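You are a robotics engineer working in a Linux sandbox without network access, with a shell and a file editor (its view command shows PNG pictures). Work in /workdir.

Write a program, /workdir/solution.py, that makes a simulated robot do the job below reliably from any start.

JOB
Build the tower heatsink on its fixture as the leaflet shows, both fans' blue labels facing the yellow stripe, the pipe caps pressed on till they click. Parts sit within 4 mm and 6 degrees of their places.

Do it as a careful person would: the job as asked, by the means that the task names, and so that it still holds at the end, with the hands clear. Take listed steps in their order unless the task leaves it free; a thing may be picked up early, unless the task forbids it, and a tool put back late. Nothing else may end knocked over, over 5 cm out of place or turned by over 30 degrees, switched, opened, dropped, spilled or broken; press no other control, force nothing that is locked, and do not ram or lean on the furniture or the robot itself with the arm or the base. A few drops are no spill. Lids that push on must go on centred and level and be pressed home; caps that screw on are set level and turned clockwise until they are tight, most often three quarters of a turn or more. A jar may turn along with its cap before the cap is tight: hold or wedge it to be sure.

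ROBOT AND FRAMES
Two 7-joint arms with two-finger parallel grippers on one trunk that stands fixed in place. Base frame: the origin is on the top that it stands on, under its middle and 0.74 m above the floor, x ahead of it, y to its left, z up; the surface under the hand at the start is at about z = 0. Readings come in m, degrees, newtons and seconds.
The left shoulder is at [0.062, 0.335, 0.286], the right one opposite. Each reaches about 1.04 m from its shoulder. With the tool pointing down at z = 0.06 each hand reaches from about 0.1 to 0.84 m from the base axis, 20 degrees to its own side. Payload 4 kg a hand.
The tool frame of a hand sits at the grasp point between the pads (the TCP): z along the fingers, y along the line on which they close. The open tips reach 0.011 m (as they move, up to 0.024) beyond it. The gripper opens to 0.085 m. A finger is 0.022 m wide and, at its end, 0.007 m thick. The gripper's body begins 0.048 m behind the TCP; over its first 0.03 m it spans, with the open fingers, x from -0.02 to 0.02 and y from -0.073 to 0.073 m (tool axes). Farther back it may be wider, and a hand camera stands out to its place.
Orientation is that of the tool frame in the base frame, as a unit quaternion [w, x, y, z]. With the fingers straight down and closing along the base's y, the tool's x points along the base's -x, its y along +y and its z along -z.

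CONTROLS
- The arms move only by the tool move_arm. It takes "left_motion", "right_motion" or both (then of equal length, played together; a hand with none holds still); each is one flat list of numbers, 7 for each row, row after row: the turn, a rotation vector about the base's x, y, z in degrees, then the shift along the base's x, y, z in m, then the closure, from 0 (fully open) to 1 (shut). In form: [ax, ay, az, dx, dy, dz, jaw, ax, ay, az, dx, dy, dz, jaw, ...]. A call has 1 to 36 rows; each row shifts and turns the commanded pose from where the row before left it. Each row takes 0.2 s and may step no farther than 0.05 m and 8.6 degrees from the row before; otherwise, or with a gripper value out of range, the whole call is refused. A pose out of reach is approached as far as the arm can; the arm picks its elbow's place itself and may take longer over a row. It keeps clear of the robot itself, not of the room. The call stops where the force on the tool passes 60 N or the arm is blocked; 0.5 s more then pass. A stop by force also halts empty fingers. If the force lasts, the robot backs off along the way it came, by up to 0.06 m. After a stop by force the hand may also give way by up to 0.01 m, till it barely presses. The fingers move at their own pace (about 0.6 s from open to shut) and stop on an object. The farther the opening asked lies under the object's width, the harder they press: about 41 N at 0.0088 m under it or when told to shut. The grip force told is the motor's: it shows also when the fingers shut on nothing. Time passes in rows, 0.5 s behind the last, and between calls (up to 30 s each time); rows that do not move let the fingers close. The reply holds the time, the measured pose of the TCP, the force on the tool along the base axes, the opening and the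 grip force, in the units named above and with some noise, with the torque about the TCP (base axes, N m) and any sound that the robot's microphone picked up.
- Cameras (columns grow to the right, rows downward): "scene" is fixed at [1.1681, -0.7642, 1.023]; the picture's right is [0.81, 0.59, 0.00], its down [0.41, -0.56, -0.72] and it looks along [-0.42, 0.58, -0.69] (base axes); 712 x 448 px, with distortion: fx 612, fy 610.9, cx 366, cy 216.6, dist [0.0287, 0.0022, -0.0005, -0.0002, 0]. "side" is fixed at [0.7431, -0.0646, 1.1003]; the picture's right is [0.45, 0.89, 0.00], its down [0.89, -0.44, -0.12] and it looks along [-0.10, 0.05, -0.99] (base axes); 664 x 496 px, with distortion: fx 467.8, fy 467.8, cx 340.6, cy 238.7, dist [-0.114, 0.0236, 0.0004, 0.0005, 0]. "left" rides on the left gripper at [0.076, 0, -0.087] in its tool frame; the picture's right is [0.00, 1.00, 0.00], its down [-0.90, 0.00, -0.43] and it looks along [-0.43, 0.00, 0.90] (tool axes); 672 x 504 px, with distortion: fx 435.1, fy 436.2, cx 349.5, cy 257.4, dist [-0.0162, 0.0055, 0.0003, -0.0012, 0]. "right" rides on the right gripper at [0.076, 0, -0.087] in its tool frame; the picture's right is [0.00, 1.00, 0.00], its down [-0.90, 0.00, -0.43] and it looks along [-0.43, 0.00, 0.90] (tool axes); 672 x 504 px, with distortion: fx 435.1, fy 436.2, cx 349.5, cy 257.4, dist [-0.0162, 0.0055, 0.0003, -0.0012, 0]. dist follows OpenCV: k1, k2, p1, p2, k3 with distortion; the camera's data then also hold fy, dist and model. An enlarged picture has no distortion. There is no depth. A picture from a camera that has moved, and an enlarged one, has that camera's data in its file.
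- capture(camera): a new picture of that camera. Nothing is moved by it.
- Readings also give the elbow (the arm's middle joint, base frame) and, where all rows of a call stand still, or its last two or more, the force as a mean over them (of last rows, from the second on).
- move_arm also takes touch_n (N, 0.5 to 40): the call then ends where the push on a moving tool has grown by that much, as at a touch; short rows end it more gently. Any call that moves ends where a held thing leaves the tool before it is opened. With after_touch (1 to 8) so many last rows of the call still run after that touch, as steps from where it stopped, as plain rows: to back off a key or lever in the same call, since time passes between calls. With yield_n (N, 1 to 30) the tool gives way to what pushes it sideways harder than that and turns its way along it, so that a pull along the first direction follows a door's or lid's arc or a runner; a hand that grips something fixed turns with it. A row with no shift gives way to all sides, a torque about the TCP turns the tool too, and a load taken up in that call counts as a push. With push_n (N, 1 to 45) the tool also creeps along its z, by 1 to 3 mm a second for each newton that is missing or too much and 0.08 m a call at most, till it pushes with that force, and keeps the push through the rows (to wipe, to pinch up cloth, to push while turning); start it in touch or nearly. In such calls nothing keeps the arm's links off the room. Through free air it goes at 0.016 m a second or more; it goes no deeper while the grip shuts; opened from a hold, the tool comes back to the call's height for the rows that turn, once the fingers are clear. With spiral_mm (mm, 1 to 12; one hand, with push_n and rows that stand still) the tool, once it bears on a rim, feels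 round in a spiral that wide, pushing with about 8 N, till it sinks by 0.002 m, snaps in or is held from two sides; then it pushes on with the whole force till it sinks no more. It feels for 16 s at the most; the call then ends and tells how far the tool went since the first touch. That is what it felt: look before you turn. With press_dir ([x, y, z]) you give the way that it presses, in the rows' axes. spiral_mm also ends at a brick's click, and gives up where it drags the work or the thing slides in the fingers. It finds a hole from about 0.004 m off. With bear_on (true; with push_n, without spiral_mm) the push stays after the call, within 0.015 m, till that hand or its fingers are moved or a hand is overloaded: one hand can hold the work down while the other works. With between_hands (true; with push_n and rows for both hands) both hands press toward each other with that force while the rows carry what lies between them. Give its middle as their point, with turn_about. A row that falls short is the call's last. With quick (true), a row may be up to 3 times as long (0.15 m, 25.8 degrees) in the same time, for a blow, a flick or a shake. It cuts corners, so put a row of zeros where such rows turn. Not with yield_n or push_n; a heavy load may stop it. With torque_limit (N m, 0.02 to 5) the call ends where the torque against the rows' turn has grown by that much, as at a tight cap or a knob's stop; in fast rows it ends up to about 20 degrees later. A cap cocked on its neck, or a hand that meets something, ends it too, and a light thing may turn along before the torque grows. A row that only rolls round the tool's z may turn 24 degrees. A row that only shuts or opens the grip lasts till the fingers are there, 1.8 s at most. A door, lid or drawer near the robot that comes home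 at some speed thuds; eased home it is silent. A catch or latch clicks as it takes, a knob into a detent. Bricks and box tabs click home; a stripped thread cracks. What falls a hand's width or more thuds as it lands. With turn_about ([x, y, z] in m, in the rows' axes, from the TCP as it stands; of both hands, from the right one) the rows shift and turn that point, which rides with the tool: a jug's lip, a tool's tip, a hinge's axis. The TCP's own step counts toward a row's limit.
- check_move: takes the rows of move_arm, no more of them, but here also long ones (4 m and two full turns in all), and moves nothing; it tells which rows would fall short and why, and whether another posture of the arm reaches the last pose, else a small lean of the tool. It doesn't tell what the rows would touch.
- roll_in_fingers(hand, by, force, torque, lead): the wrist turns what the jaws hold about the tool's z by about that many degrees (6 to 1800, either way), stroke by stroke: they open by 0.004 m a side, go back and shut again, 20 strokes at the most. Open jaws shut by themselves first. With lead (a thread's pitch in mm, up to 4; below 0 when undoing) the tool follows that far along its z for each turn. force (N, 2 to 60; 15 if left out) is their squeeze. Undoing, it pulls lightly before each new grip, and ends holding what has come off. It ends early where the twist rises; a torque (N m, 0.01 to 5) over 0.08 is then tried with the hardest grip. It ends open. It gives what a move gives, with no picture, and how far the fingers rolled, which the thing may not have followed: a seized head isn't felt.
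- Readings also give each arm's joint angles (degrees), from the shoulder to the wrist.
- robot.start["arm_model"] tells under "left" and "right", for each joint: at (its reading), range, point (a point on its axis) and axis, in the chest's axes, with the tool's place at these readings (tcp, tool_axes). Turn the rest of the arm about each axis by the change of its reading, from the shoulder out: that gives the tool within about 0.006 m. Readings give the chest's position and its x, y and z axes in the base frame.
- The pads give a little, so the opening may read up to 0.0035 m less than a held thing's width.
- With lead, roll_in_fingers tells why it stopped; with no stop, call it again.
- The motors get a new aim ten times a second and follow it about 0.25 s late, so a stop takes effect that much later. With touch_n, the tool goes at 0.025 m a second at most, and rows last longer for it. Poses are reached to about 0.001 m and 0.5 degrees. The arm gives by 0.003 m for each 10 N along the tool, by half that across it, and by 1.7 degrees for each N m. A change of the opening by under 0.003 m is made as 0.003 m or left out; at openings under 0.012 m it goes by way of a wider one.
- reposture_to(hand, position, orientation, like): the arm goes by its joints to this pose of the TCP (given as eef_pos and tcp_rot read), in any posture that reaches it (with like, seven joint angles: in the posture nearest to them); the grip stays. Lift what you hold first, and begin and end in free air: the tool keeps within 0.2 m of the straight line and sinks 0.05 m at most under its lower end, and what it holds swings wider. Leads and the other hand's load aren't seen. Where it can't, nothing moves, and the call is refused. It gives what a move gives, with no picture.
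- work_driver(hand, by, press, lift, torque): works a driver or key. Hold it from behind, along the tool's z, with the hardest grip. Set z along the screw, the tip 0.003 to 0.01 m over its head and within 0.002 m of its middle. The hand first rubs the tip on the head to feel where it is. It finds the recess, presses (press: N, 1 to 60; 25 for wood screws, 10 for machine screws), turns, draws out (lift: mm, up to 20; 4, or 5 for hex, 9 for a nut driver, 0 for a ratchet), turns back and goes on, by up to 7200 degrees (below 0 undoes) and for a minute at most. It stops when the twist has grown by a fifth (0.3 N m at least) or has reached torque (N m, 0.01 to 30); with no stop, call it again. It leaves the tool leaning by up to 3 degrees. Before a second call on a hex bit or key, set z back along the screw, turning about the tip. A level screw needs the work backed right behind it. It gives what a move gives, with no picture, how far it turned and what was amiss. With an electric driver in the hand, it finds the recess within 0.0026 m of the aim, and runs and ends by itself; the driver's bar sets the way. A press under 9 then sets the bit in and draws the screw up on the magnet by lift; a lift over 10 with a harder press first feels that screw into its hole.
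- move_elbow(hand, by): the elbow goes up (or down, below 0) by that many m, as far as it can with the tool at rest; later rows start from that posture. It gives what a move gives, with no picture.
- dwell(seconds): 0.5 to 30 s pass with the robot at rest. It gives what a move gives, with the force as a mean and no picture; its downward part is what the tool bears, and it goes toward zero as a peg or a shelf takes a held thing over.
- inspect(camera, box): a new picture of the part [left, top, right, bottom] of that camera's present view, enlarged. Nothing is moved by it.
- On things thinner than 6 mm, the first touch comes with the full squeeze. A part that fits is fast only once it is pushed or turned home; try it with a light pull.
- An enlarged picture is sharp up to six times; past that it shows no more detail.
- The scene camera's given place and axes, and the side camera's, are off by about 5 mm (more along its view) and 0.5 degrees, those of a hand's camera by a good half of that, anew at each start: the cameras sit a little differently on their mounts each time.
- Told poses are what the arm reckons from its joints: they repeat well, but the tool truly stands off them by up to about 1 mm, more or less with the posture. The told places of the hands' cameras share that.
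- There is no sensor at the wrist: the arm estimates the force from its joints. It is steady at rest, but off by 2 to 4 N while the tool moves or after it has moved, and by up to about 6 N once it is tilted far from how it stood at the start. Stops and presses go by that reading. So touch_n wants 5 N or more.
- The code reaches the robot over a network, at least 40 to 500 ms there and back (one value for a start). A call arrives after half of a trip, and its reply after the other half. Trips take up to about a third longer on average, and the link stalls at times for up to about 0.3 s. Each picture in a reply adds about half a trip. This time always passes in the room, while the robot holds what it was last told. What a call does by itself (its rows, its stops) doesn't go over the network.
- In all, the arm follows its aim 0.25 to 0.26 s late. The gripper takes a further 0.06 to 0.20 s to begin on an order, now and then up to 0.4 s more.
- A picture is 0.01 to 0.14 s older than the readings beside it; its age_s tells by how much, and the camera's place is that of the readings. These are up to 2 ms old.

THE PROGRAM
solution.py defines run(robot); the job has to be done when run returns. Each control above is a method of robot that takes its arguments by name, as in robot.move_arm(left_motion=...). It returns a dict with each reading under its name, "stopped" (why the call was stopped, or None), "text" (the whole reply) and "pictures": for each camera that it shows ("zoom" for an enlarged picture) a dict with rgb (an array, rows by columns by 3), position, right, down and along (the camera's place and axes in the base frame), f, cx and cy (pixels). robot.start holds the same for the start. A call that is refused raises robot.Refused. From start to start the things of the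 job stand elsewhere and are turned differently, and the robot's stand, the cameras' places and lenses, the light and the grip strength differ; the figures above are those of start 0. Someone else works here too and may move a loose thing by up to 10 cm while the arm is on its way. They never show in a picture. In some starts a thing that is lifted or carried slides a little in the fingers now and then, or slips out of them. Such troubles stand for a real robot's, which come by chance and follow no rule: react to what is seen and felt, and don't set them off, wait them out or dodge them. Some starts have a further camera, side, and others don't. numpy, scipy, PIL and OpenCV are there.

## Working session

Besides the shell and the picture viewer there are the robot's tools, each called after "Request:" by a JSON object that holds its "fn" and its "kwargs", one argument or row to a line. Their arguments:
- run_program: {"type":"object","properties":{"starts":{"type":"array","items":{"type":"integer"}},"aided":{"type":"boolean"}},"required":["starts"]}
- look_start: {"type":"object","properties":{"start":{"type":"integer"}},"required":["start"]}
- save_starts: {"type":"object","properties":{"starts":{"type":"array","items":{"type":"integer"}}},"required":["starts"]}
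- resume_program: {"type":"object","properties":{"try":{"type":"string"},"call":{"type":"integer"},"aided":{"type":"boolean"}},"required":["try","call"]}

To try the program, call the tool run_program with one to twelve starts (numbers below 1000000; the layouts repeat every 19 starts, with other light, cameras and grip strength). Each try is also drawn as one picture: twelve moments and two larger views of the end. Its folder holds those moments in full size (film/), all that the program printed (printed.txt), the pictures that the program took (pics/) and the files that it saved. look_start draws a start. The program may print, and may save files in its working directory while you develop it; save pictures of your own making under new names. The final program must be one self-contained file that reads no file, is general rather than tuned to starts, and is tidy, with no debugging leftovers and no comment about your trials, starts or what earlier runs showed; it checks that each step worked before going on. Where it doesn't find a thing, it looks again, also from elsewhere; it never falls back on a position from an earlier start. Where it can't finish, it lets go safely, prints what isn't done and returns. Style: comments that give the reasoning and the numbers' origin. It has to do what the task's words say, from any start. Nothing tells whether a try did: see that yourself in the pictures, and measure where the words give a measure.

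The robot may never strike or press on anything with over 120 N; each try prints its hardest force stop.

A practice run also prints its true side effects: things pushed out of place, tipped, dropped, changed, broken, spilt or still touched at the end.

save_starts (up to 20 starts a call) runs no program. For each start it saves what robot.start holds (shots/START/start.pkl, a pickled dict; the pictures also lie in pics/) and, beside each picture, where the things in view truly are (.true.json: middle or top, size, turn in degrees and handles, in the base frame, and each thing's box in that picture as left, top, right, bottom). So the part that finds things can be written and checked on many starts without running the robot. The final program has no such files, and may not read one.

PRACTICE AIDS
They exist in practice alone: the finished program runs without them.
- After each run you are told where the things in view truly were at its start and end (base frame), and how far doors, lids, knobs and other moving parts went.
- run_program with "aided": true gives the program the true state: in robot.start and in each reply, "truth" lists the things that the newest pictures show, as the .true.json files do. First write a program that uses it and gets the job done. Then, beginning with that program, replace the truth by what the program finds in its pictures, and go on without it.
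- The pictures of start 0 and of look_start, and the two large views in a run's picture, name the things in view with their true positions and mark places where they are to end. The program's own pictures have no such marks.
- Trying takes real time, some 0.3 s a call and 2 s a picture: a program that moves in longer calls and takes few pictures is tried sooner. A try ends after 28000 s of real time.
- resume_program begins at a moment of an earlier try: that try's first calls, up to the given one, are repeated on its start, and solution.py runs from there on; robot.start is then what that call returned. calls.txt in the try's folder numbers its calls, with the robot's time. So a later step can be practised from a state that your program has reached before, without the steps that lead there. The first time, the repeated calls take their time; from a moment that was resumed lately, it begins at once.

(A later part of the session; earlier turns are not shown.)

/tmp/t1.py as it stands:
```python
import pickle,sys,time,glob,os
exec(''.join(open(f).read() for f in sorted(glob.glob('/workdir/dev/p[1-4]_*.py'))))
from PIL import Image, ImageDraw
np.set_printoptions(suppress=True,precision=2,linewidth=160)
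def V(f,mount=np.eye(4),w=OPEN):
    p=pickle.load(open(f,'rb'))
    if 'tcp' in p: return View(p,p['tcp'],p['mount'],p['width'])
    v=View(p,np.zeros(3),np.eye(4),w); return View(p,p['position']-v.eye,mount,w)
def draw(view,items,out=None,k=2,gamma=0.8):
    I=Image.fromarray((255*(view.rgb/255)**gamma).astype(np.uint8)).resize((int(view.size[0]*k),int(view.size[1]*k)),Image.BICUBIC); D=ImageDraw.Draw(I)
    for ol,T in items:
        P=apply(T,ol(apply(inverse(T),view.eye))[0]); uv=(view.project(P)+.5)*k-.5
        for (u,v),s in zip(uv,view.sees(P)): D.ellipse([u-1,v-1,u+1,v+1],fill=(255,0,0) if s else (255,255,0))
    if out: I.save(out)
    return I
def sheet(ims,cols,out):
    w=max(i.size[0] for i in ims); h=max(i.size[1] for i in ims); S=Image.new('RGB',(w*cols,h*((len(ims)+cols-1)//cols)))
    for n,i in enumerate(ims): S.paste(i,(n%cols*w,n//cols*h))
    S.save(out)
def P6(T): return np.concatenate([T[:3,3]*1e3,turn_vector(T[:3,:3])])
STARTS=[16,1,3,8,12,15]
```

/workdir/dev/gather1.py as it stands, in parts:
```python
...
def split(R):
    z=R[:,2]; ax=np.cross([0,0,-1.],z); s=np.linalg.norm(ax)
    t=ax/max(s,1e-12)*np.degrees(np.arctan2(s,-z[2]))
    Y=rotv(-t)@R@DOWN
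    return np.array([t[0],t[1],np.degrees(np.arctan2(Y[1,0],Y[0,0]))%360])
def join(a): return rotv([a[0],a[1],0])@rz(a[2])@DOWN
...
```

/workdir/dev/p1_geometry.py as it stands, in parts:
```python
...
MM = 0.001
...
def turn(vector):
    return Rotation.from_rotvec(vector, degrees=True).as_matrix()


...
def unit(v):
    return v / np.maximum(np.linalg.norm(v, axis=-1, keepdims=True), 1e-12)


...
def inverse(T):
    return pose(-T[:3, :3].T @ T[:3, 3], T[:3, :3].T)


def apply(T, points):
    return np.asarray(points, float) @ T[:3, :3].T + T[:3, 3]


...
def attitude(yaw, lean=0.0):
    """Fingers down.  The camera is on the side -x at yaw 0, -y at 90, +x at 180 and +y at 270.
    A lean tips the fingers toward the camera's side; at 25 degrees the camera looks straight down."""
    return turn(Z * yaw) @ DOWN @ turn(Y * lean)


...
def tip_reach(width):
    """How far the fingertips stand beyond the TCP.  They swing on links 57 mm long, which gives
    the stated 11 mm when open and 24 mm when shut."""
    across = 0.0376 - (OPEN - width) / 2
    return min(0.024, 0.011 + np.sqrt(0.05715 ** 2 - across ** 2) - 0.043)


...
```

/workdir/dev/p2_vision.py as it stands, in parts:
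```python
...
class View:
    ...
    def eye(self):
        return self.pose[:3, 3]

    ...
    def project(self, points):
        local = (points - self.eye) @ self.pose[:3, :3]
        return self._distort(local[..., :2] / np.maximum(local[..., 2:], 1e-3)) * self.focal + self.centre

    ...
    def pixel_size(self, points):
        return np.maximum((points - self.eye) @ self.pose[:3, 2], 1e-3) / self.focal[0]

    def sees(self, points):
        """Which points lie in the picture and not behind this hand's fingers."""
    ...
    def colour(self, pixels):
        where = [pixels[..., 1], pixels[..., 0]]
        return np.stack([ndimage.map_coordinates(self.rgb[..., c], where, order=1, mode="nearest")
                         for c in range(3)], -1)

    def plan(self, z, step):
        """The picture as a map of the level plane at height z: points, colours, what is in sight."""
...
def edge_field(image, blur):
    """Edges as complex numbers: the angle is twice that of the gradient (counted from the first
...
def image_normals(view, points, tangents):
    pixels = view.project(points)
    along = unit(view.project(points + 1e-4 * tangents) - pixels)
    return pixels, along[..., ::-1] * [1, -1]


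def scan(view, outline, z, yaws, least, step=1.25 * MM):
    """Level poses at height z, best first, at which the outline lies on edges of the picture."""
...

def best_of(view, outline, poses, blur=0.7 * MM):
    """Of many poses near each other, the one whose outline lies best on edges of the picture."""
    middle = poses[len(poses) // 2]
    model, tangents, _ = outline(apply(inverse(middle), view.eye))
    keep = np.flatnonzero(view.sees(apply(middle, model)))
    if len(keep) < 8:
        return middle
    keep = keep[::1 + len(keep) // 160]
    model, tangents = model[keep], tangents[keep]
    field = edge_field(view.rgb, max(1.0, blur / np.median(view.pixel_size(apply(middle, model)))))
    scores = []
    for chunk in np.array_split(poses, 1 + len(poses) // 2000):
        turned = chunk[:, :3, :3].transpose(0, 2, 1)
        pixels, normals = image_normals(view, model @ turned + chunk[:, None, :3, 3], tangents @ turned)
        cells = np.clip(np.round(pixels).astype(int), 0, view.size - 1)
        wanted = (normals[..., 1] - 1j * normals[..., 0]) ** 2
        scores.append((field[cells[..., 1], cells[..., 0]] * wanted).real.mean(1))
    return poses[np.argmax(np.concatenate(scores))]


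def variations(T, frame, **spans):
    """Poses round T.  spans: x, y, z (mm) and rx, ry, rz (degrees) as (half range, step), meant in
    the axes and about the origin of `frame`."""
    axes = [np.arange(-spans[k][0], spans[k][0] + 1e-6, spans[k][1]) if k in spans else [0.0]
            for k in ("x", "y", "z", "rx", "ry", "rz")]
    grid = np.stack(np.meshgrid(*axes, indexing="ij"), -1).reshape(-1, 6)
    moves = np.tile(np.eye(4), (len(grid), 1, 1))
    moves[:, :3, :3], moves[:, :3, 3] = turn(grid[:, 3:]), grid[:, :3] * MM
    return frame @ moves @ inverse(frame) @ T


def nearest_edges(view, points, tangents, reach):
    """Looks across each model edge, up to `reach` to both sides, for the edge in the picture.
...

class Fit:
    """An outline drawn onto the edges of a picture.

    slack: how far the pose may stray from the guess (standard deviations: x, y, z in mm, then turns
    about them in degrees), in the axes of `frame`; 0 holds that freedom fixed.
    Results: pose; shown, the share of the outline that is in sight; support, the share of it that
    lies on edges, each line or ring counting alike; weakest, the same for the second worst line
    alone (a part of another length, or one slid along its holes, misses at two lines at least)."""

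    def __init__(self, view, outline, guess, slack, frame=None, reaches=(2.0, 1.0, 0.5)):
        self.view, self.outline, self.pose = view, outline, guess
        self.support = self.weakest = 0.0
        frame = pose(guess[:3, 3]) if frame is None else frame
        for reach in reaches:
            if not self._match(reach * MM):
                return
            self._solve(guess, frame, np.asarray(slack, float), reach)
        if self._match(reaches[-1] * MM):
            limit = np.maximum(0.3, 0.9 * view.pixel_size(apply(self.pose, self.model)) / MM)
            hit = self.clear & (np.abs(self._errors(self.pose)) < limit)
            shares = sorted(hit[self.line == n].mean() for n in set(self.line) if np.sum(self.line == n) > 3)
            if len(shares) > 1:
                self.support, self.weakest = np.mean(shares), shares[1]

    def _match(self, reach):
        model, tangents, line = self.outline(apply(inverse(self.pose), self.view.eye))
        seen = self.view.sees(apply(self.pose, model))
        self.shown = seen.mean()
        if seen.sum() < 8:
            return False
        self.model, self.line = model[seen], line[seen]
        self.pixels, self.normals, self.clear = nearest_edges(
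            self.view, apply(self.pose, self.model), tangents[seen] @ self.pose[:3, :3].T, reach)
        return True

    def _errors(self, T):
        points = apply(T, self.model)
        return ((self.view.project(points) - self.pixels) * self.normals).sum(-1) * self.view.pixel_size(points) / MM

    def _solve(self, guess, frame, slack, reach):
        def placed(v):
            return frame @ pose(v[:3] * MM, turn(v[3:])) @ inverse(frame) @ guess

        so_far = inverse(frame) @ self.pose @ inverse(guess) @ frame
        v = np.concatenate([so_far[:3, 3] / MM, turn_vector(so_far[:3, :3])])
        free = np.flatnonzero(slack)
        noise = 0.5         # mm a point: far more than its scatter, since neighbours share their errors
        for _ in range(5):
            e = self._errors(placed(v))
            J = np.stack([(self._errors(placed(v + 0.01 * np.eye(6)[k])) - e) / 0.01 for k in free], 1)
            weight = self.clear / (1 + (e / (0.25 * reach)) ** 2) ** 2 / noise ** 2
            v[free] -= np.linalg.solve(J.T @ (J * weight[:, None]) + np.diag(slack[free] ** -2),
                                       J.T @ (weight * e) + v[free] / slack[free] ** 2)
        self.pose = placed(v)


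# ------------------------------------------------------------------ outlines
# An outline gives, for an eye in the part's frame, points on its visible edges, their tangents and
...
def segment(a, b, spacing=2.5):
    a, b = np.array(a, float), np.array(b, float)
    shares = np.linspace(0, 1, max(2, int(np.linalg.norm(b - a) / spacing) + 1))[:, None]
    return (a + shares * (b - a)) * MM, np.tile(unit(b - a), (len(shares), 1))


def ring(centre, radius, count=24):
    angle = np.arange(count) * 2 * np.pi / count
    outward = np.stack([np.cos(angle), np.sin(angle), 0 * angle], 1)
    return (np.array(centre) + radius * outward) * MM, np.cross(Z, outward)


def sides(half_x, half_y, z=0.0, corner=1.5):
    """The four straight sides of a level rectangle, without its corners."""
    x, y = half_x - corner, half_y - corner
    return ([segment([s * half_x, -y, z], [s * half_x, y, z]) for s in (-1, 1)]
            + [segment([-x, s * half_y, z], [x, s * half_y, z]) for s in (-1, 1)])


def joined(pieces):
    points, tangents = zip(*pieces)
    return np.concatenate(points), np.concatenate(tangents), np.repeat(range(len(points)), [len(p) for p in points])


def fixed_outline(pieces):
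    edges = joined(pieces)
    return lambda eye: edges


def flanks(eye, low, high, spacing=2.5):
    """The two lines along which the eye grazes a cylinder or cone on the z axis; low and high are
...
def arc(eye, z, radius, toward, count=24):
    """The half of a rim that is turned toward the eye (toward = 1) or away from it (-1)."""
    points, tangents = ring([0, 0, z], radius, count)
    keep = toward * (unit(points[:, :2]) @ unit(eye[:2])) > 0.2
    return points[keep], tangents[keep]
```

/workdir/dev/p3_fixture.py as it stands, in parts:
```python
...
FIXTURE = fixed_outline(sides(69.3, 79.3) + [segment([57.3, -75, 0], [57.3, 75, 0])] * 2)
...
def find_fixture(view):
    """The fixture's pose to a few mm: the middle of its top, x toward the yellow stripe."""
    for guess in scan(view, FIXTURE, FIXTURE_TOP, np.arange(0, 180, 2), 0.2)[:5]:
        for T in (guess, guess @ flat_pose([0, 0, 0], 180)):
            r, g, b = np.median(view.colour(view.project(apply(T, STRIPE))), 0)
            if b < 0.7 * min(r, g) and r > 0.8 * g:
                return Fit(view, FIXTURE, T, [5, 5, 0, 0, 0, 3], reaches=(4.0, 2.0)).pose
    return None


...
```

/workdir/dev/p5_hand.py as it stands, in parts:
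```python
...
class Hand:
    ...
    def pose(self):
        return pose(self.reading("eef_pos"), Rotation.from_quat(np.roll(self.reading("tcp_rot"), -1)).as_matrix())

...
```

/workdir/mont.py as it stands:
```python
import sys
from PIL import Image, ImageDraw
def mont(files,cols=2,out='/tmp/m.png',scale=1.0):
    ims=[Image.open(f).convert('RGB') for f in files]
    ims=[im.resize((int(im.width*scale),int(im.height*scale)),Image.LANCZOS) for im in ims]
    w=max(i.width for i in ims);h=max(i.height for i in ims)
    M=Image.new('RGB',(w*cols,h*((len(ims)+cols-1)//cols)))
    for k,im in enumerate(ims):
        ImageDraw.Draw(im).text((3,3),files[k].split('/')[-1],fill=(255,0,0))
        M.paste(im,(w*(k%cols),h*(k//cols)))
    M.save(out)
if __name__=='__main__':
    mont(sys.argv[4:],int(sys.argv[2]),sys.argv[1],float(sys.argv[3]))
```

```bash
cd /workdir; mkdir -p old; cp -r dev old/dev_014; python3 - <<'E'
s=open('dev/p2_vision.py').read()
a=s.index('def best_of('); b=s.index('def variations(')
s=s[:a]+'''def best_of(views, outline, poses, blur=0.7 * MM):
    """Of many poses near each other, the one whose outline lies best on edges of the pictures.
    Each line counts alike, as it is the short ones that fix a long part lengthwise."""
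    middle = len(poses) // 2
    scores = 1e-6 * (np.arange(len(poses)) == middle)
    for view in views:
        model, tangents, line = outline(apply(inverse(poses[middle]), view.eye))
        placed = apply(poses[middle], model)
        keep = np.flatnonzero(view.sees(placed))
        if len(keep) < 8:
            continue
        keep = keep[::1 + len(keep) // 160]
        model, tangents, line = model[keep], tangents[keep], line[keep]
        weight = 1 / np.maximum(np.bincount(line)[line], 5)
        field = edge_field(view.rgb, max(1.0, blur / np.median(view.pixel_size(placed))))
        for first in range(0, len(poses), 2000):
            chunk = poses[first:first + 2000]
            turned = chunk[:, :3, :3].transpose(0, 2, 1)
            pixels, normals = image_normals(view, model @ turned + chunk[:, None, :3, 3], tangents @ turned)
            cells = np.clip(np.round(pixels).astype(int), 0, view.size - 1)
            wanted = (normals[..., 1] - 1j * normals[..., 0]) ** 2
            scores[first:first + 2000] += (field[cells[..., 1], cells[..., 0]] * wanted).real @ weight
    return poses[np.argmax(scores)]


'''+s[b:]
a=s.index('class Fit:'); b=s.index('# ------------------------------------------------------------------ outlines')
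s=s[:a]+'''class Fit:
    """An outline drawn onto the edges of one or more pictures.

    slack: how far the pose may stray from the guess (standard deviations: x, y, z in mm, then turns
    about them in degrees), in the axes of `frame`; 0 holds that freedom fixed.
    Results: pose; support, the share of the outline in sight that lies on edges, each line or ring
    counting alike; weakest, the same for the second worst line alone (a part of another length, or
    one that is mistaken by a hole, misses at two lines at least)."""

    def __init__(self, views, outline, guess, slack, frame=None, reaches=(2.0, 1.0, 0.5)):
        self.views, self.outline, self.pose = views, outline, guess
        self.support = self.weakest = 0.0
        frame = pose(guess[:3, 3]) if frame is None else frame
        for reach in reaches:
            if not self._match(reach * MM):
                return
            self._solve(guess, frame, np.asarray(slack, float), reach)
        if self._match(reaches[-1] * MM):
            hit = self.clear & (np.abs(self._errors(self.pose)) < self.limit)
            shares = sorted(hit[self.line == n].mean() for n in set(self.line) if np.sum(self.line == n) > 3)
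            if len(shares) >= 2 * len(views):
                self.support, self.weakest = np.mean(shares), shares[2 * len(views) - 1]

    def _match(self, reach):
        self.matches, marks = [], []
        for number, view in enumerate(self.views):
            model, tangents, line = self.outline(apply(inverse(self.pose), view.eye))
            seen = view.sees(apply(self.pose, model))
            if seen.sum() < 8:
                return False
            points = apply(self.pose, model[seen])
            pixels, normals, clear = nearest_edges(view, points, tangents[seen] @ self.pose[:3, :3].T, reach)
            self.matches.append((view, model[seen], pixels, normals))
            marks.append((line[seen] + 100 * number, clear, np.maximum(0.3, 0.9 * view.pixel_size(points) / MM)))
        self.line, self.clear, self.limit = map(np.concatenate, zip(*marks))
        return True

    def _errors(self, T):
        """How far each point lies from its edge, in mm at the part's distance."""
        errors = []
        for view, model, pixels, normals in self.matches:
            points = apply(T, model)
            errors.append(((view.project(points) - pixels) * normals).sum(-1) * view.pixel_size(points) / MM)
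        return np.concatenate(errors)

'''+s[s.index('    def _solve('):]
s=s.replace('''    keep = toward * (unit(points[:, :2]) @ unit(eye[:2])) > 0.2''','''    keep = toward * (unit(points[:, :2]) @ unit(eye[:2] + 1e-9)) > 0.2''')
open('dev/p2_vision.py','w').write(s)
s=open('dev/p3_fixture.py').read()
s=s.replace('Fit(view, FIXTURE','Fit([view], FIXTURE')
open('dev/p3_fixture.py','w').write(s)
E
cat > dev/p4_parts.py <<'E'


# ------------------------------------------------------------------ the parts
# A part's frame has its origin in the middle of its top, y along its row of holes and z up; a
# fan's x points out of its label.  The sizes (mm) were measured on the parts.

HOLES = (33, 11, -11, -33)
MAT = 0.006             # the top of the two mats that the parts are laid out on
RAILS = 0.014           # the top of the two rails that hold the thin bracket off its mat


def holes(radius=4.4):
    return [ring([0, y, 0], radius) for y in HOLES]


def pipe_tip(eye):
    return [ring([0, 0, 0], 1.05, 16)] + (flanks(eye, (-7, 4), (-0.5, 1.5), 0.8) or [arc(eye, -7, 4, -1, 32)])


def standing_pipe(eye):
    """Its foot is left out, being sunk in the rack or the base."""
    return joined(pipe_tip(eye) + flanks(eye, (-90, 4), (-8, 4), 5))


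def whole_pipe(eye):
    return joined(pipe_tip(eye) + flanks(eye, (-149, 4), (-8, 4), 5) + [arc(eye, -151, 3.9, 1, 40)])


def cap_outline(eye):
    return joined([arc(eye, 0, 6.6, 1, 40), arc(eye, 0, 6.6, -1, 40), arc(eye, -21, 7.8, 1, 32)]
                  + flanks(eye, (-19, 7.8), (-3, 7.8), 1.5))


def on_face(side, y, z, radius, count):
    """A circle on one of a fan's two faces."""
    points, tangents = (v[:, [2, 0, 1]] for v in ring([y, z, side * 12.5], radius, count))
    return points, tangents


FAN_TOP = ([segment([s * 12.5, -33, 0], [s * 12.5, 33, 0]) for s in (-1, 1)]
           + [segment([-11, s * 39.8, -4.3], [11, s * 39.8, -4.3], 1.5) for s in (-1, 1)])


def fan_outline(eye):
    if abs(eye[0]) < 0.03:
        return joined(FAN_TOP)
    side = np.sign(eye[0])
    return joined(FAN_TOP + [segment([side * 12.5, s * 40, -8], [side * 12.5, s * 40, -68]) for s in (-1, 1)]
                  + [on_face(side, 0, -40, 15, 32)] + [on_face(side, s * 34.6, -5.4, 2.2, 8) for s in (-1, 1)])


def is_blue(colour):
    r, g, b = np.moveaxis(colour, -1, 0)
    return (b > 1.6 * r) & (b > 1.25 * g)


def shows_label(view, fan):
    """Whether the face on the fan's +x side is the one with the label.  That is blue all over,
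    while the hub on the other face has only a blue ring."""
    spots = np.concatenate([on_face(1, 0, -40, radius, 12)[0] for radius in (2, 4, 6, 8, 10)])
    return is_blue(view.colour(view.project(apply(fan, spots)))).mean() > 0.8


def copper(colours):
    """0 to 1: how much redder than blue a colour is.  All else on the bench is grey, green or blue."""
    r, g, b = np.moveaxis(colours, -1, 0)
    return np.clip(4 * np.minimum(r - b, 2 * (r - 0.8 * g)) / (r + b + 20), 0, 1)


class Grip:
    """A way to hold a part.  width: the part between the pads; spare: further opening to get round
    it; depth: fingertips below its top; offset: fingertips from its middle toward the hand's own
    end (all mm); lean: of the hand toward that end (degrees)."""

    def __init__(self, width, spare, depth, offset=0, lean=0):
        self.width, self.opening, self.depth, self.offset = (v * MM for v in (width, width + spare, depth, offset))
        self.lean = lean

    def tool(self, yaw):
        """The tool's pose in the part's frame."""
        R = attitude(yaw, self.lean)
        tips = turn(Z * yaw) @ X * self.offset - Z * self.depth
        return pose(tips - R[:, 2] * tip_reach(self.width), R)


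class Kind:
    """A sort of part.
    rim, bores: its edges; the pipes hide the bores once it is built in.  Round parts and fans give
        an outline that depends on the eye instead.
    half: half its size in x and y; height: from its foot to its top (mm);
    seat: its top above the fixture's top once it is built in (the lowest one of its sort; mm);
    sure: the least support and weakest line at which a fit counts as this part;
    shade: a test of its top's colour against the picture's middle grey."""

    def __init__(self, name, half, height, seat, grips, sure, rim=None, bores=(), outline=None, shade=None):
        self.name, self.grips, self.sure, self.shade = name, grips, sure, shade
        self.outline = outline or fixed_outline(rim + bores)
        self.built_outline = fixed_outline(rim) if rim else outline
        self.half, self.height, self.seat = np.array(half) * MM, height * MM, seat * MM
        self.round = half[0] < 10

    def looks_right(self, view, T):
        spots = np.array([[x, y, 0] for x in (-0.6, 0.6) for y in (-0.55, 0, 0.55)]) * [*self.half, 0]
        spots[:, 0] = np.clip(spots[:, 0], -0.01, 0.01)
        top = np.median(view.colour(view.project(apply(T, spots))), 0)
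        if self is CAP:         # a light disc with darker ground round it
            around = view.colour(view.project(apply(T, ring([0, 0, 0], 10.5)[0]))).mean(1)
            return top.mean() > 1.08 * np.percentile(around, 60) and np.ptp(top) < 0.25 * top.max()
        return self.shade is None or self.shade(top, view.grey)

    def matches(self, fit):
        return fit.support >= self.sure[0] and fit.weakest >= self.sure[1]


# The pipes stand up to 128 mm above a part's seat, but the palm is only 71 mm behind the fingertips.
# So the low parts are held near one end with the hand leaning outward, which lets it take them all
# the way down.  The depths keep the pads' lower corners off what lies beneath.  Further grips are
# for when a neighbour is in a finger's way.
BASE = Kind("base block", (19, 42), 24, 24, [Grip(38, 16, 15), Grip(38, 8, 10, 22), Grip(38, 8, 10, -22)], (0.7, 0.3),
            sides(19, 42), holes(4.1), shade=lambda top, grey: not is_blue(top))
PIPE = Kind("heat pipe", (4, 4), 152, 156, [Grip(8, 20, 36)], (0.6, 0.3), outline=standing_pipe)
BRACKET = Kind("spring bracket", (19, 64), 3, 27, [Grip(38, 14, 3, 44, 38)], (0.6, 0.2),
               sides(19, 64, corner=10) + [ring([0, y, 11], 4.7) for y in (-58, 58)], holes())
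CRADLE = Kind("fan cradle", (52, 52), 27, 54, [Grip(44, 10, 2.5, 21, 35)], (0.62, 0.0),
              sides(22, 52)[:2] + sides(22, 52, corner=3)[2:]
              + [segment([s * 52, -44, 2], [s * 52, 44, 2], 4) for s in (-1, 1)], holes(),
              shade=lambda top, grey: top.mean() < 1.15 * grey and not is_blue(top))
FIN = Kind("fin pack", (22, 52), 14, 70, [Grip(44, 10, 7.5, 36, 22)], (0.7, 0.3), sides(22, 52), holes(4.3),
           shade=lambda top, grey: top.mean() > 0.95 * grey and not is_blue(top))
FAN = Kind("fan", (12.5, 40), 80, 124, [Grip(80, 5, 25)], (0.55, 0.0), FAN_TOP, outline=fan_outline,
           shade=lambda top, grey: top.mean() < 1.4 * grey and not is_blue(top))
COVER = Kind("top cover", (52, 52), 18, 138, [Grip(36, 16, 6)], (0.7, 0.3), sides(18, 50, corner=8), holes(),
             shade=lambda top, grey: is_blue(top))
CAP = Kind("pipe cap", (8, 8), 21, 159, [Grip(15.6, 14, 14)], (0.45, 0.0), outline=cap_outline)


# ------------------------------------------------------------------ finding parts that stand as laid out

def pipe_candidates(view):
    """Places where a copper streak rises from the bench as a standing pipe would."""
    points, _, seen = view.plan(MAT, 2 * MM)
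    redness = ndimage.gaussian_filter(copper(view.rgb), 1.5)
    score = np.zeros(seen.shape)
    heights = np.arange(0.036, 0.152, 0.008)
    for z in heights:
        pixels = view.project(points + z * Z)
        score += ndimage.map_coordinates(redness, [pixels[..., 1], pixels[..., 0]], order=1) / len(heights)
    peaks = np.argwhere((score == ndimage.maximum_filter(score, 15)) & (score > 0.5))
    return [pose(points[cell] + PIPE.height * Z) for cell in sorted(map(tuple, peaks), key=lambda c: -score[c])]


def fit_standing(kind, view, guess, span, outline=None):
    """Fits a part within `span` mm of the guess, keeping its height and slant."""
    outline, frame = outline or kind.outline, pose(guess[:3, 3])
    if kind.round:          # their edges are small and close together, so the search has to be fine
        near = best_of([view], outline, variations(guess, frame, x=(span, 0.4), y=(span, 0.4)), 0.3 * MM)
        return Fit([view], outline, near, [3, 3, 0, 0, 0, 0], reaches=(0.7, 0.5))
    near = best_of([view], outline, variations(guess, frame, x=(span, 1), y=(span, 1), rz=(span / 2, 1)))
    return Fit([view], outline, near, [3, 3, 0, 0, 0, 3])


def find_standing(kind, view):
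    """Likely poses of upright parts of this kind in a picture from high above, best first."""
    if kind is PIPE:
        guesses = pipe_candidates(view)
    else:
        z = kind.height + (RAILS if kind is BRACKET else MAT)
        guesses = scan(view, kind.outline, z, [0] if kind.round else np.arange(0, 180, 3), 0.25)
    guesses = [T for T in guesses[:60] if kind.looks_right(view, T)]
    fits = [fit_standing(kind, view, T, 4) for T in guesses[:12]]
    found = []
    for fit in sorted(fits, key=lambda fit: -fit.support - 0.3 * fit.weakest):
        apart = all(np.linalg.norm(fit.pose[:2, 3] - T[:2, 3]) > 1.8 * kind.half[0] for T in found)
        if apart and fit.support > 0.7 * kind.sure[0]:
            found.append(fit.pose)
            log("survey", kind.name, six(fit.pose), quality(fit))  # dev
    return found
E
cat >> /tmp/t1.py <<'E'
LOG=[]
def log(*a): LOG.append(a)
six=lambda T: np.round(P6(T),1)
quality=lambda f: f"{f.support:.2f}/{f.weakest:.2f}"
E
cat > /tmp/t8.py <<'E'
exec(open('/tmp/t1.py').read())
import re
from multiprocessing import Pool
K={k.name:k for k in (BASE,PIPE,BRACKET,CRADLE,FIN,FAN,COVER,CAP)}
def one(s):
    out=[]
    d=f'/workdir/runs/014_start{s}/'; calls=[l.split() for l in open(d+'calls.txt')]
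    pics=[c for c in calls if c[3] in('capture','inspect')]
    steps=[(l[5:].split(' [')[0],float(l.split()[-1])) for l in open(d+'log.txt') if l.startswith('----')]
    seen=set()
    for name,t in steps:
        if name in seen: continue
        seen.add(name)
        n=next(i for i,c in enumerate(pics) if float(c[1])>t+0.5)+1
        v=V(d+f'v{n:03d}.pkl'); LOG.clear(); t=time.time(); find_standing(K[name],v)
        out.append((name,s,f'{time.time()-t:.1f}s',' '.join(f'({a[2][0]:.0f},{a[2][1]:.0f}){a[3]}' for a in LOG)))
    return out
with Pool(6) as P: R=sum(P.map(one,[0,1,4,5,7,9,10,11,16]),[])
for r in sorted(R): print(*r)
E
nproc; python3 /tmp/t8.py
```

```text
2
base block 0 3.7s (635,-194)1.00/1.00 (560,-176)0.64/0.13 (560,-219)0.58/0.00 (444,-189)0.57/0.00 (485,-194)0.50/0.08
base block 1 4.0s (586,-244)0.60/0.30 (511,-248)0.68/0.00 (510,-292)0.52/0.20 (396,-240)0.54/0.00
base block 4 3.7s (636,-195)1.00/1.00 (561,-219)0.64/0.00 (561,-176)0.57/0.20 (489,-192)0.54/0.25 (445,-188)0.50/0.00
base block 5 0.1s 
base block 7 3.7s (635,-194)0.61/0.27 (560,-197)0.67/0.00 (489,-192)0.52/0.21 (445,-188)0.50/0.00
base block 9 4.0s (585,-194)0.93/0.82 (510,-219)0.64/0.20 (510,-175)0.55/0.13 (395,-188)0.57/0.00
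base block 10 3.3s (585,-194)0.70/0.58 (510,-175)0.68/0.20 (510,-219)0.61/0.07 (395,-189)0.57/0.00
base block 11 1.8s (584,-195)0.99/0.96 (509,-220)0.68/0.07 (509,-176)0.61/0.20 (394,-190)0.54/0.00
base block 16 2.0s (585,-246)0.98/0.94 (510,-227)0.64/0.13 (509,-270)0.57/0.13
fan 0 3.3s (549,377)1.00/1.00 (633,378)0.69/0.37 (660,379)0.43/0.00
fan 1 3.3s (500,328)1.00/1.00 (585,332)0.72/0.25 (610,334)0.40/0.00
fan 4 3.4s (539,375)0.92/0.87 (624,373)0.76/0.50
fan 5 3.3s (488,314)0.96/0.93 (573,314)0.80/0.50
fan 7 3.3s (535,364)0.92/0.89 (621,363)0.66/0.25
fan 9 3.4s (486,350)0.96/0.93 (570,350)0.71/0.28
fan 10 1.6s (485,351)0.95/0.93 (569,351)0.62/0.24
fan 11 1.5s (485,350)0.96/0.96 (570,351)0.71/0.28
fan 16 1.5s (485,296)0.98/1.00 (570,300)0.72/0.38
fan cradle 0 3.8s (444,-190)0.99/0.96
fan cradle 1 3.8s (396,-240)0.94/1.00
fan cradle 4 3.9s (446,-189)1.00/1.00
fan cradle 5 4.0s (395,-239)0.94/1.00
fan cradle 7 3.9s (446,-190)0.95/0.96
fan cradle 9 3.9s (395,-189)0.92/0.96
fan cradle 10 1.8s (396,-189)0.90/0.96
fan cradle 11 1.8s (394,-191)0.95/1.00
fan cradle 16 1.5s (395,-240)0.90/0.96
fin pack 0 3.8s (574,217)1.00/1.00 (449,375)1.00/1.00 (426,215)1.00/1.00 (648,219)0.98/1.00 (500,216)0.93/1.00
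fin pack 1 3.8s (381,163)0.93/0.96 (603,173)0.92/0.83 (400,324)0.85/0.71 (529,170)0.82/0.62 (455,167)0.72/0.35
fin pack 4 3.8s (409,219)1.00/1.00 (557,215)1.00/1.00 (483,217)0.98/1.00 (439,379)0.98/0.98 (631,213)0.96/1.00
fin pack 5 3.9s (361,154)0.97/0.98 (509,154)0.90/1.00 (387,314)0.77/0.51 (435,154)0.80/0.29 (584,154)0.77/0.35
fin pack 7 3.7s (407,207)0.99/1.00 (555,204)0.99/1.00 (435,366)0.97/1.00 (481,205)0.95/0.82 (629,203)0.94/0.82
fin pack 9 3.6s (360,191)1.00/1.00 (386,350)0.97/1.00 (508,190)0.93/1.00 (434,190)0.95/0.88 (582,190)0.71/0.12
fin pack 10 2.2s (384,351)1.00/1.00 (358,191)1.00/1.00 (432,191)0.98/1.00 (506,191)0.97/1.00 (581,190)0.89/0.76
fin pack 11 1.6s (582,191)1.00/1.00 (385,350)1.00/1.00 (359,190)1.00/1.00 (508,190)0.99/1.00 (433,190)0.97/0.94
fin pack 16 1.6s (385,300)1.00/1.00 (507,140)0.96/1.00 (359,140)0.94/0.94 (433,140)0.95/0.88 (581,140)0.87/0.78
heat pipe 0 1.4s (570,-329)1.00/1.00 (570,-289)1.00/1.00 (570,-369)0.97/1.00 (570,-409)0.96/0.94
heat pipe 1 1.2s (521,-379)1.00/1.00 (521,-340)1.00/1.00 (521,-460)0.96/1.00 (521,-420)0.92/1.00
heat pipe 4 1.4s (570,-329)1.00/1.00 (571,-290)1.00/1.00 (570,-369)0.94/1.00 (570,-409)0.95/0.94
heat pipe 5 1.3s (520,-379)1.00/1.00 (520,-339)1.00/1.00 (520,-419)0.94/1.00 (520,-460)0.94/0.89
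heat pipe 7 1.2s (570,-330)1.00/1.00 (571,-409)0.95/0.94 (570,-369)0.92/0.94 (570,-290)0.75/1.00
heat pipe 9 1.2s (520,-329)1.00/1.00 (520,-290)1.00/1.00 (520,-409)0.98/1.00 (520,-369)0.97/1.00
heat pipe 10 0.6s (520,-329)1.00/1.00 (520,-289)1.00/1.00 (520,-409)0.99/1.00 (520,-369)0.92/0.86
heat pipe 11 0.7s (520,-330)1.00/1.00 (519,-290)1.00/1.00 (520,-369)0.97/1.00 (520,-410)0.58/0.00
heat pipe 16 0.6s (520,-380)1.00/1.00 (520,-340)1.00/1.00 (520,-420)0.95/1.00 (520,-460)0.58/0.00
pipe cap 0 2.6s (564,34)0.47/0.36 (635,-409)0.48/0.18 (531,34)0.37/0.27 (635,-369)0.45/0.00 (576,-39)0.36/0.27 (635,-329)0.43/0.00 (635,-289)0.40/0.00
pipe cap 1 2.8s (587,-340)0.62/0.43 (473,-87)0.60/0.44 (587,-460)0.52/0.43 (587,-420)0.48/0.43 (484,-66)0.51/0.28 (587,-380)0.50/0.29 (484,-19)0.48/0.18 (521,-17)0.42/0.27 (511,-466)0.47/0.11 (531,-331)0.39/0.00
pipe cap 4 2.7s (569,-11)0.51/0.24 (524,-38)0.39/0.35 (635,-410)0.42/0.00 (635,-330)0.41/0.00 (635,-290)0.40/0.00 (635,-370)0.40/0.00 (562,-420)0.33/0.09
pipe cap 5 2.7s (585,-339)0.53/0.27 (621,-433)0.48/0.36 (472,-89)0.46/0.27 (585,-419)0.50/0.00 (512,-472)0.46/0.11 (585,-379)0.47/0.00 (529,-330)0.45/0.06 (500,-94)0.40/0.15 (585,-459)0.43/0.00
pipe cap 7 2.7s (636,-290)0.54/0.17 (636,-330)0.55/0.11 (521,-35)0.50/0.18 (636,-370)0.47/0.17 (548,-41)0.43/0.14 (635,-410)0.39/0.12 (562,-280)0.37/0.09
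pipe cap 9 2.8s (585,-409)0.50/0.00 (529,-280)0.45/0.06 (473,-39)0.36/0.21 (585,-290)0.40/0.00 (585,-329)0.40/0.00 (585,-369)0.40/0.00 (528,-41)0.33/0.07
pipe cap 10 1.5s (586,-329)0.59/0.45 (482,-11)0.57/0.50 (586,-409)0.56/0.09 (586,-289)0.54/0.15 (472,-35)0.44/0.27 (586,-369)0.51/0.00 (527,-37)0.45/0.18 (530,-280)0.37/0.06
pipe cap 11 1.0s (471,-37)0.53/0.50 (585,-410)0.53/0.09 (585,-290)0.49/0.18 (585,-370)0.54/0.00 (512,-423)0.45/0.18 (585,-330)0.49/0.00 (457,-40)0.37/0.27 (528,-281)0.43/0.00 (518,-172)0.40/0.07
pipe cap 16 1.2s (585,-341)0.57/0.38 (529,-91)0.54/0.36 (585,-460)0.54/0.27 (585,-380)0.46/0.00 (585,-421)0.45/0.00 (529,-331)0.42/0.06 (480,-17)0.35/0.27 (473,-91)0.37/0.14
spring bracket 0 3.8s (560,-194)0.88/0.62 (458,-350)0.52/0.07 (560,-150)0.54/0.00
spring bracket 1 3.7s (511,-245)0.92/0.75 (410,-401)0.66/0.25 (511,-201)0.54/0.04
spring bracket 4 3.8s (561,-195)0.91/0.75 (561,-151)0.57/0.21 (459,-350)0.54/0.12 (561,-239)0.43/0.00
spring bracket 5 3.9s (510,-244)0.90/0.75 (510,-200)0.55/0.29 (408,-422)0.54/0.27 (408,-356)0.44/0.25 (510,-288)0.42/0.12
spring bracket 7 3.9s (560,-194)0.91/0.75 (459,-373)0.52/0.21 (560,-150)0.45/0.00 (560,-239)0.43/0.00
spring bracket 9 3.9s (510,-194)0.90/0.62 (510,-150)0.52/0.08 (409,-350)0.51/0.00
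spring bracket 10 1.7s (511,-194)0.92/0.75 (409,-350)0.57/0.12 (511,-150)0.53/0.00
spring bracket 11 2.0s (509,-195)0.89/0.75 (408,-374)0.53/0.31 (509,-151)0.55/0.12 (408,-329)0.45/0.00
spring bracket 16 1.6s (510,-246)0.93/0.75 (510,-202)0.55/0.08 (408,-401)0.53/0.00
top cover 0 2.8s (460,-349)1.00/1.00
top cover 1 2.9s (411,-400)1.00/1.00
top cover 4 3.0s (460,-349)1.00/1.00
top cover 5 3.2s (410,-400)1.00/1.00
top cover 7 2.8s (461,-349)1.00/1.00
top cover 9 2.7s (410,-349)1.00/1.00
top cover 10 1.5s (410,-349)1.00/1.00
top cover 11 1.1s (410,-350)1.00/1.00
top cover 16 1.4s (410,-400)1.00/1.00
```

```bash
cd /workdir; grep -H 'pipe cap' runs/01[0-3]*/log.txt | grep -v -e '----' | cut -c1-170 | head -20; python3 mont.py /tmp/m.png 3 0.75 $(grep -H 'pipe cap' runs/01[0-3]*/log.txt | grep '#' | sed 's/log.txt.*#\([0-9]*\)/o0\1_*/' | head -6 | xargs -I{} sh -c 'ls {}')
```

```text
runs/013_start3/log.txt:survey pipe cap [ 635.2 -369.4   27.     0.     0.     0. ] q 0.29/0.00/1.00
runs/013_start3/log.txt:close pipe cap [ 634.7 -370.    27.     0.     0.     0. ] q 0.64/0.62/1.00 free z 25.5 #82
runs/013_start3/log.txt:close pipe cap [ 635.5 -369.5   27.     0.     0.     0. ] q 0.64/0.62/1.00 free z 25.1 #83
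runs/013_start3/log.txt:held pipe cap [-2.6  0.3  3.7  0.   2.   0. ] q 1.00/1.00/0.61 #84
runs/013_start8/log.txt:survey pipe cap [ 584.9 -419.9   27.     0.     0.     0. ] q 0.34/0.00/1.00
runs/013_start8/log.txt:survey pipe cap [ 584.7 -460.    27.     0.     0.     0. ] q 0.34/0.00/1.00
runs/013_start8/log.txt:survey pipe cap [ 585.  -339.8   27.     0.     0.     0. ] q 0.29/0.00/1.00
runs/013_start8/log.txt:close pipe cap [ 584.5 -420.7   27.     0.     0.     0. ] q 0.67/0.69/1.00 free z 25.5 #82
runs/013_start8/log.txt:close pipe cap [ 584.9 -420.9   27.     0.     0.     0. ] q 0.73/0.72/1.00 free z 25.3 #83
runs/013_start8/log.txt:held pipe cap [-1.6  0.6  1.7  0.   2.   0. ] q 1.00/1.00/0.57 #84
```

View /tmp/m.png

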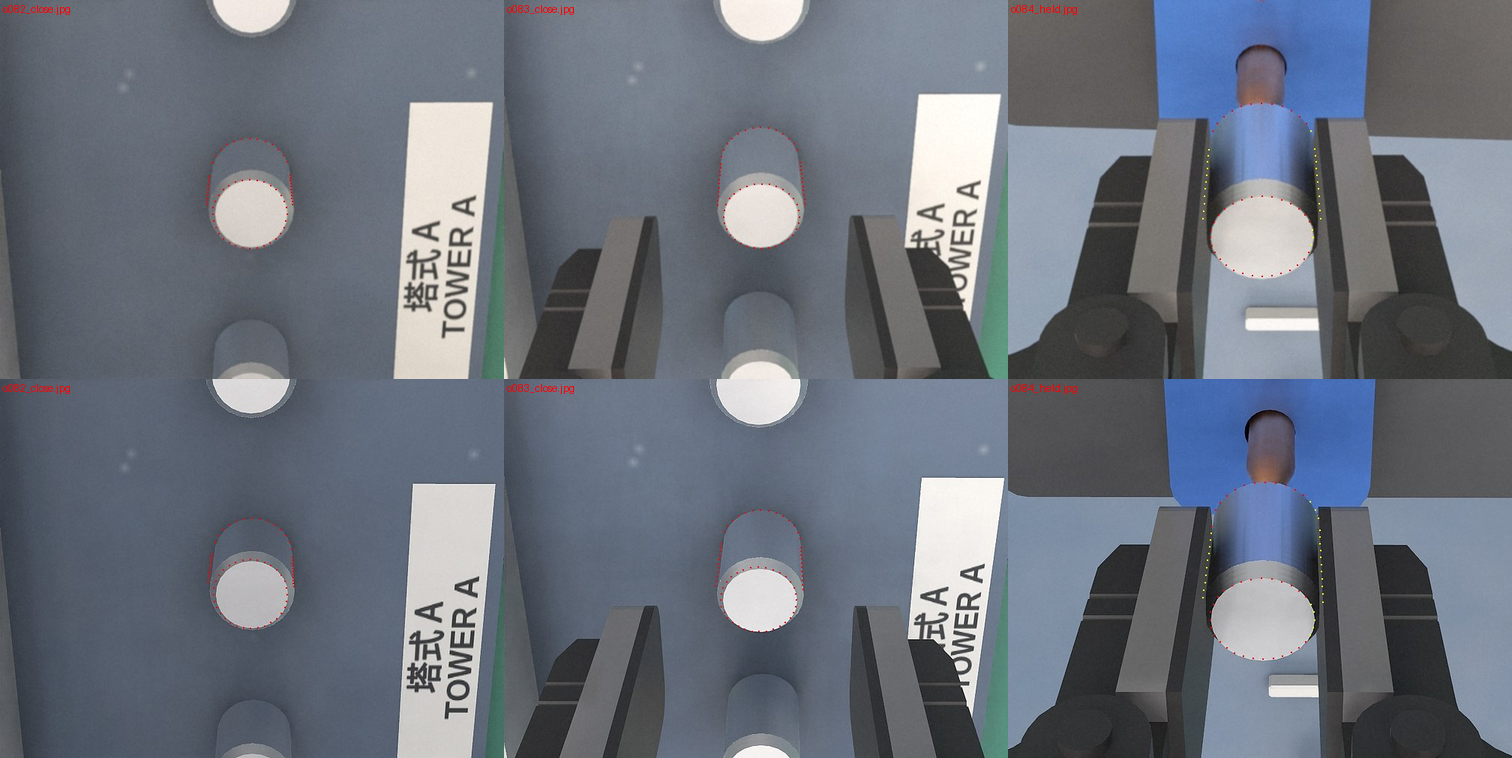

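```bash
cd /workdir; for s in 3 8; do awk '/^held pipe cap/{f=1} f' runs/013_start$s/log.txt | sed 's/q \[[^]]*\]//' | cut -c1-330 | head -14; done
```

```text
held pipe cap [-2.6  0.3  3.7  0.   2.   0. ] q 1.00/1.00/0.61 #84
      mv r 724.1 [549.8 -29.6 215.7] d [-0.2  0.4 -0.8] F [0.9 0.8 1.5] w 15.6   
      mv r 728.1 [550.1 -29.8 195.6] d [ 0.1  0.2 -0.9] F [ 1.2 -0.7  1.7] w 15.6  {'touch_n': 7} 
entry False 5.1 [ 1.2 -0.7  1.7]
      mv r 728.8 [549.8 -29.8 192.9] d [-0.2  0.2 -1.4] F [ 1.7 -1.1  1.8] w 15.6  {'touch_n': 7} 
down False 2.4 [ 1.7 -1.1  1.8]
      mv r 732.4 [550.3 -29.9 187.7] d [0.3 0.1 1.8] F [ 1.1 -1.2  6.2] w 15.6  {'touch_n': 6} 
seat False -2.8 [ 1.1 -1.2  6.2] [ 0.4  0.1 -2.8  0.2 -0.2  0.4]
      mv r 735.4 [552.9 -28.  178.6] d [ 2.9  2.  -7.3] F [-5.3 -4.4 45.1] w 15.6  {'push_n': 45} ['heard: snap']
pushed -11.9 [-5.3 -4.4 45.1] r_force: 38.1
right_joint angles: [29.0, 42.8, -6.1, 67.4, 5.7, 70.3, 55.3]
right_elbow: [0.3119, -0.196, 0.595]
right joints allow a turn about the tool's z of: [270.0, -150.0]
chest position: [-0.0001, -0.0, 0.2857]
held pipe cap [-1.6  0.6  1.7  0.   2.   0. ] q 1.00/1.00/0.57 #84
      mv r 785.6 [498.7 -81.6 215.5] d [ 0.  -0.3 -0.1] F [-0.5  0.6 -0.2] w 15.6   
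      mv r 789.8 [498.8 -81.8 195.4] d [ 0.1 -0.5 -0.2] F [0.4 0.5 2.6] w 15.6  {'touch_n': 7} 
entry False 5.8 [0.4 0.5 2.6]
      mv r 790.7 [498.9 -81.8 192.6] d [ 0.2 -0.5 -0.1] F [-0.4 -0.5  2.3] w 15.6  {'touch_n': 7} 
down False 3.0 [-0.4 -0.5  2.3]
      mv r 794.5 [498.8 -81.5 188.8] d [ 0.1 -0.2  5.1] F [-0.3 -0.1  1.6] w 15.6  {'touch_n': 6} ["stopped in row 16 (right hand): the force on the tool changed by as much as was asked; the commanded pose now lies on the row's line, as far along as the tool got"]
seat True -0.8 [-0.3 -0.1  1.6] [ 0.2 -0.2 -0.8  0.2 -0.1 -0.1]
      mv r 797.7 [502.  -80.2 178.7] d [  3.2   1.3 -10.1] F [-5.8 -2.9 44.5] w 15.6  {'push_n': 45} ['heard: snap']
pushed -10.9 [-5.8 -2.9 44.5] 7
right_joint angles: [32.1, 33.1, 3.3, 85.5, -0.6, 61.1, 60.9]
right_elbow: [0.2581, -0.2118, 0.6379]
right joints allow a turn about the tool's z of: [280.0, -160.0]
chest position: [-0.0003, -0.0001, 0.2859]
```

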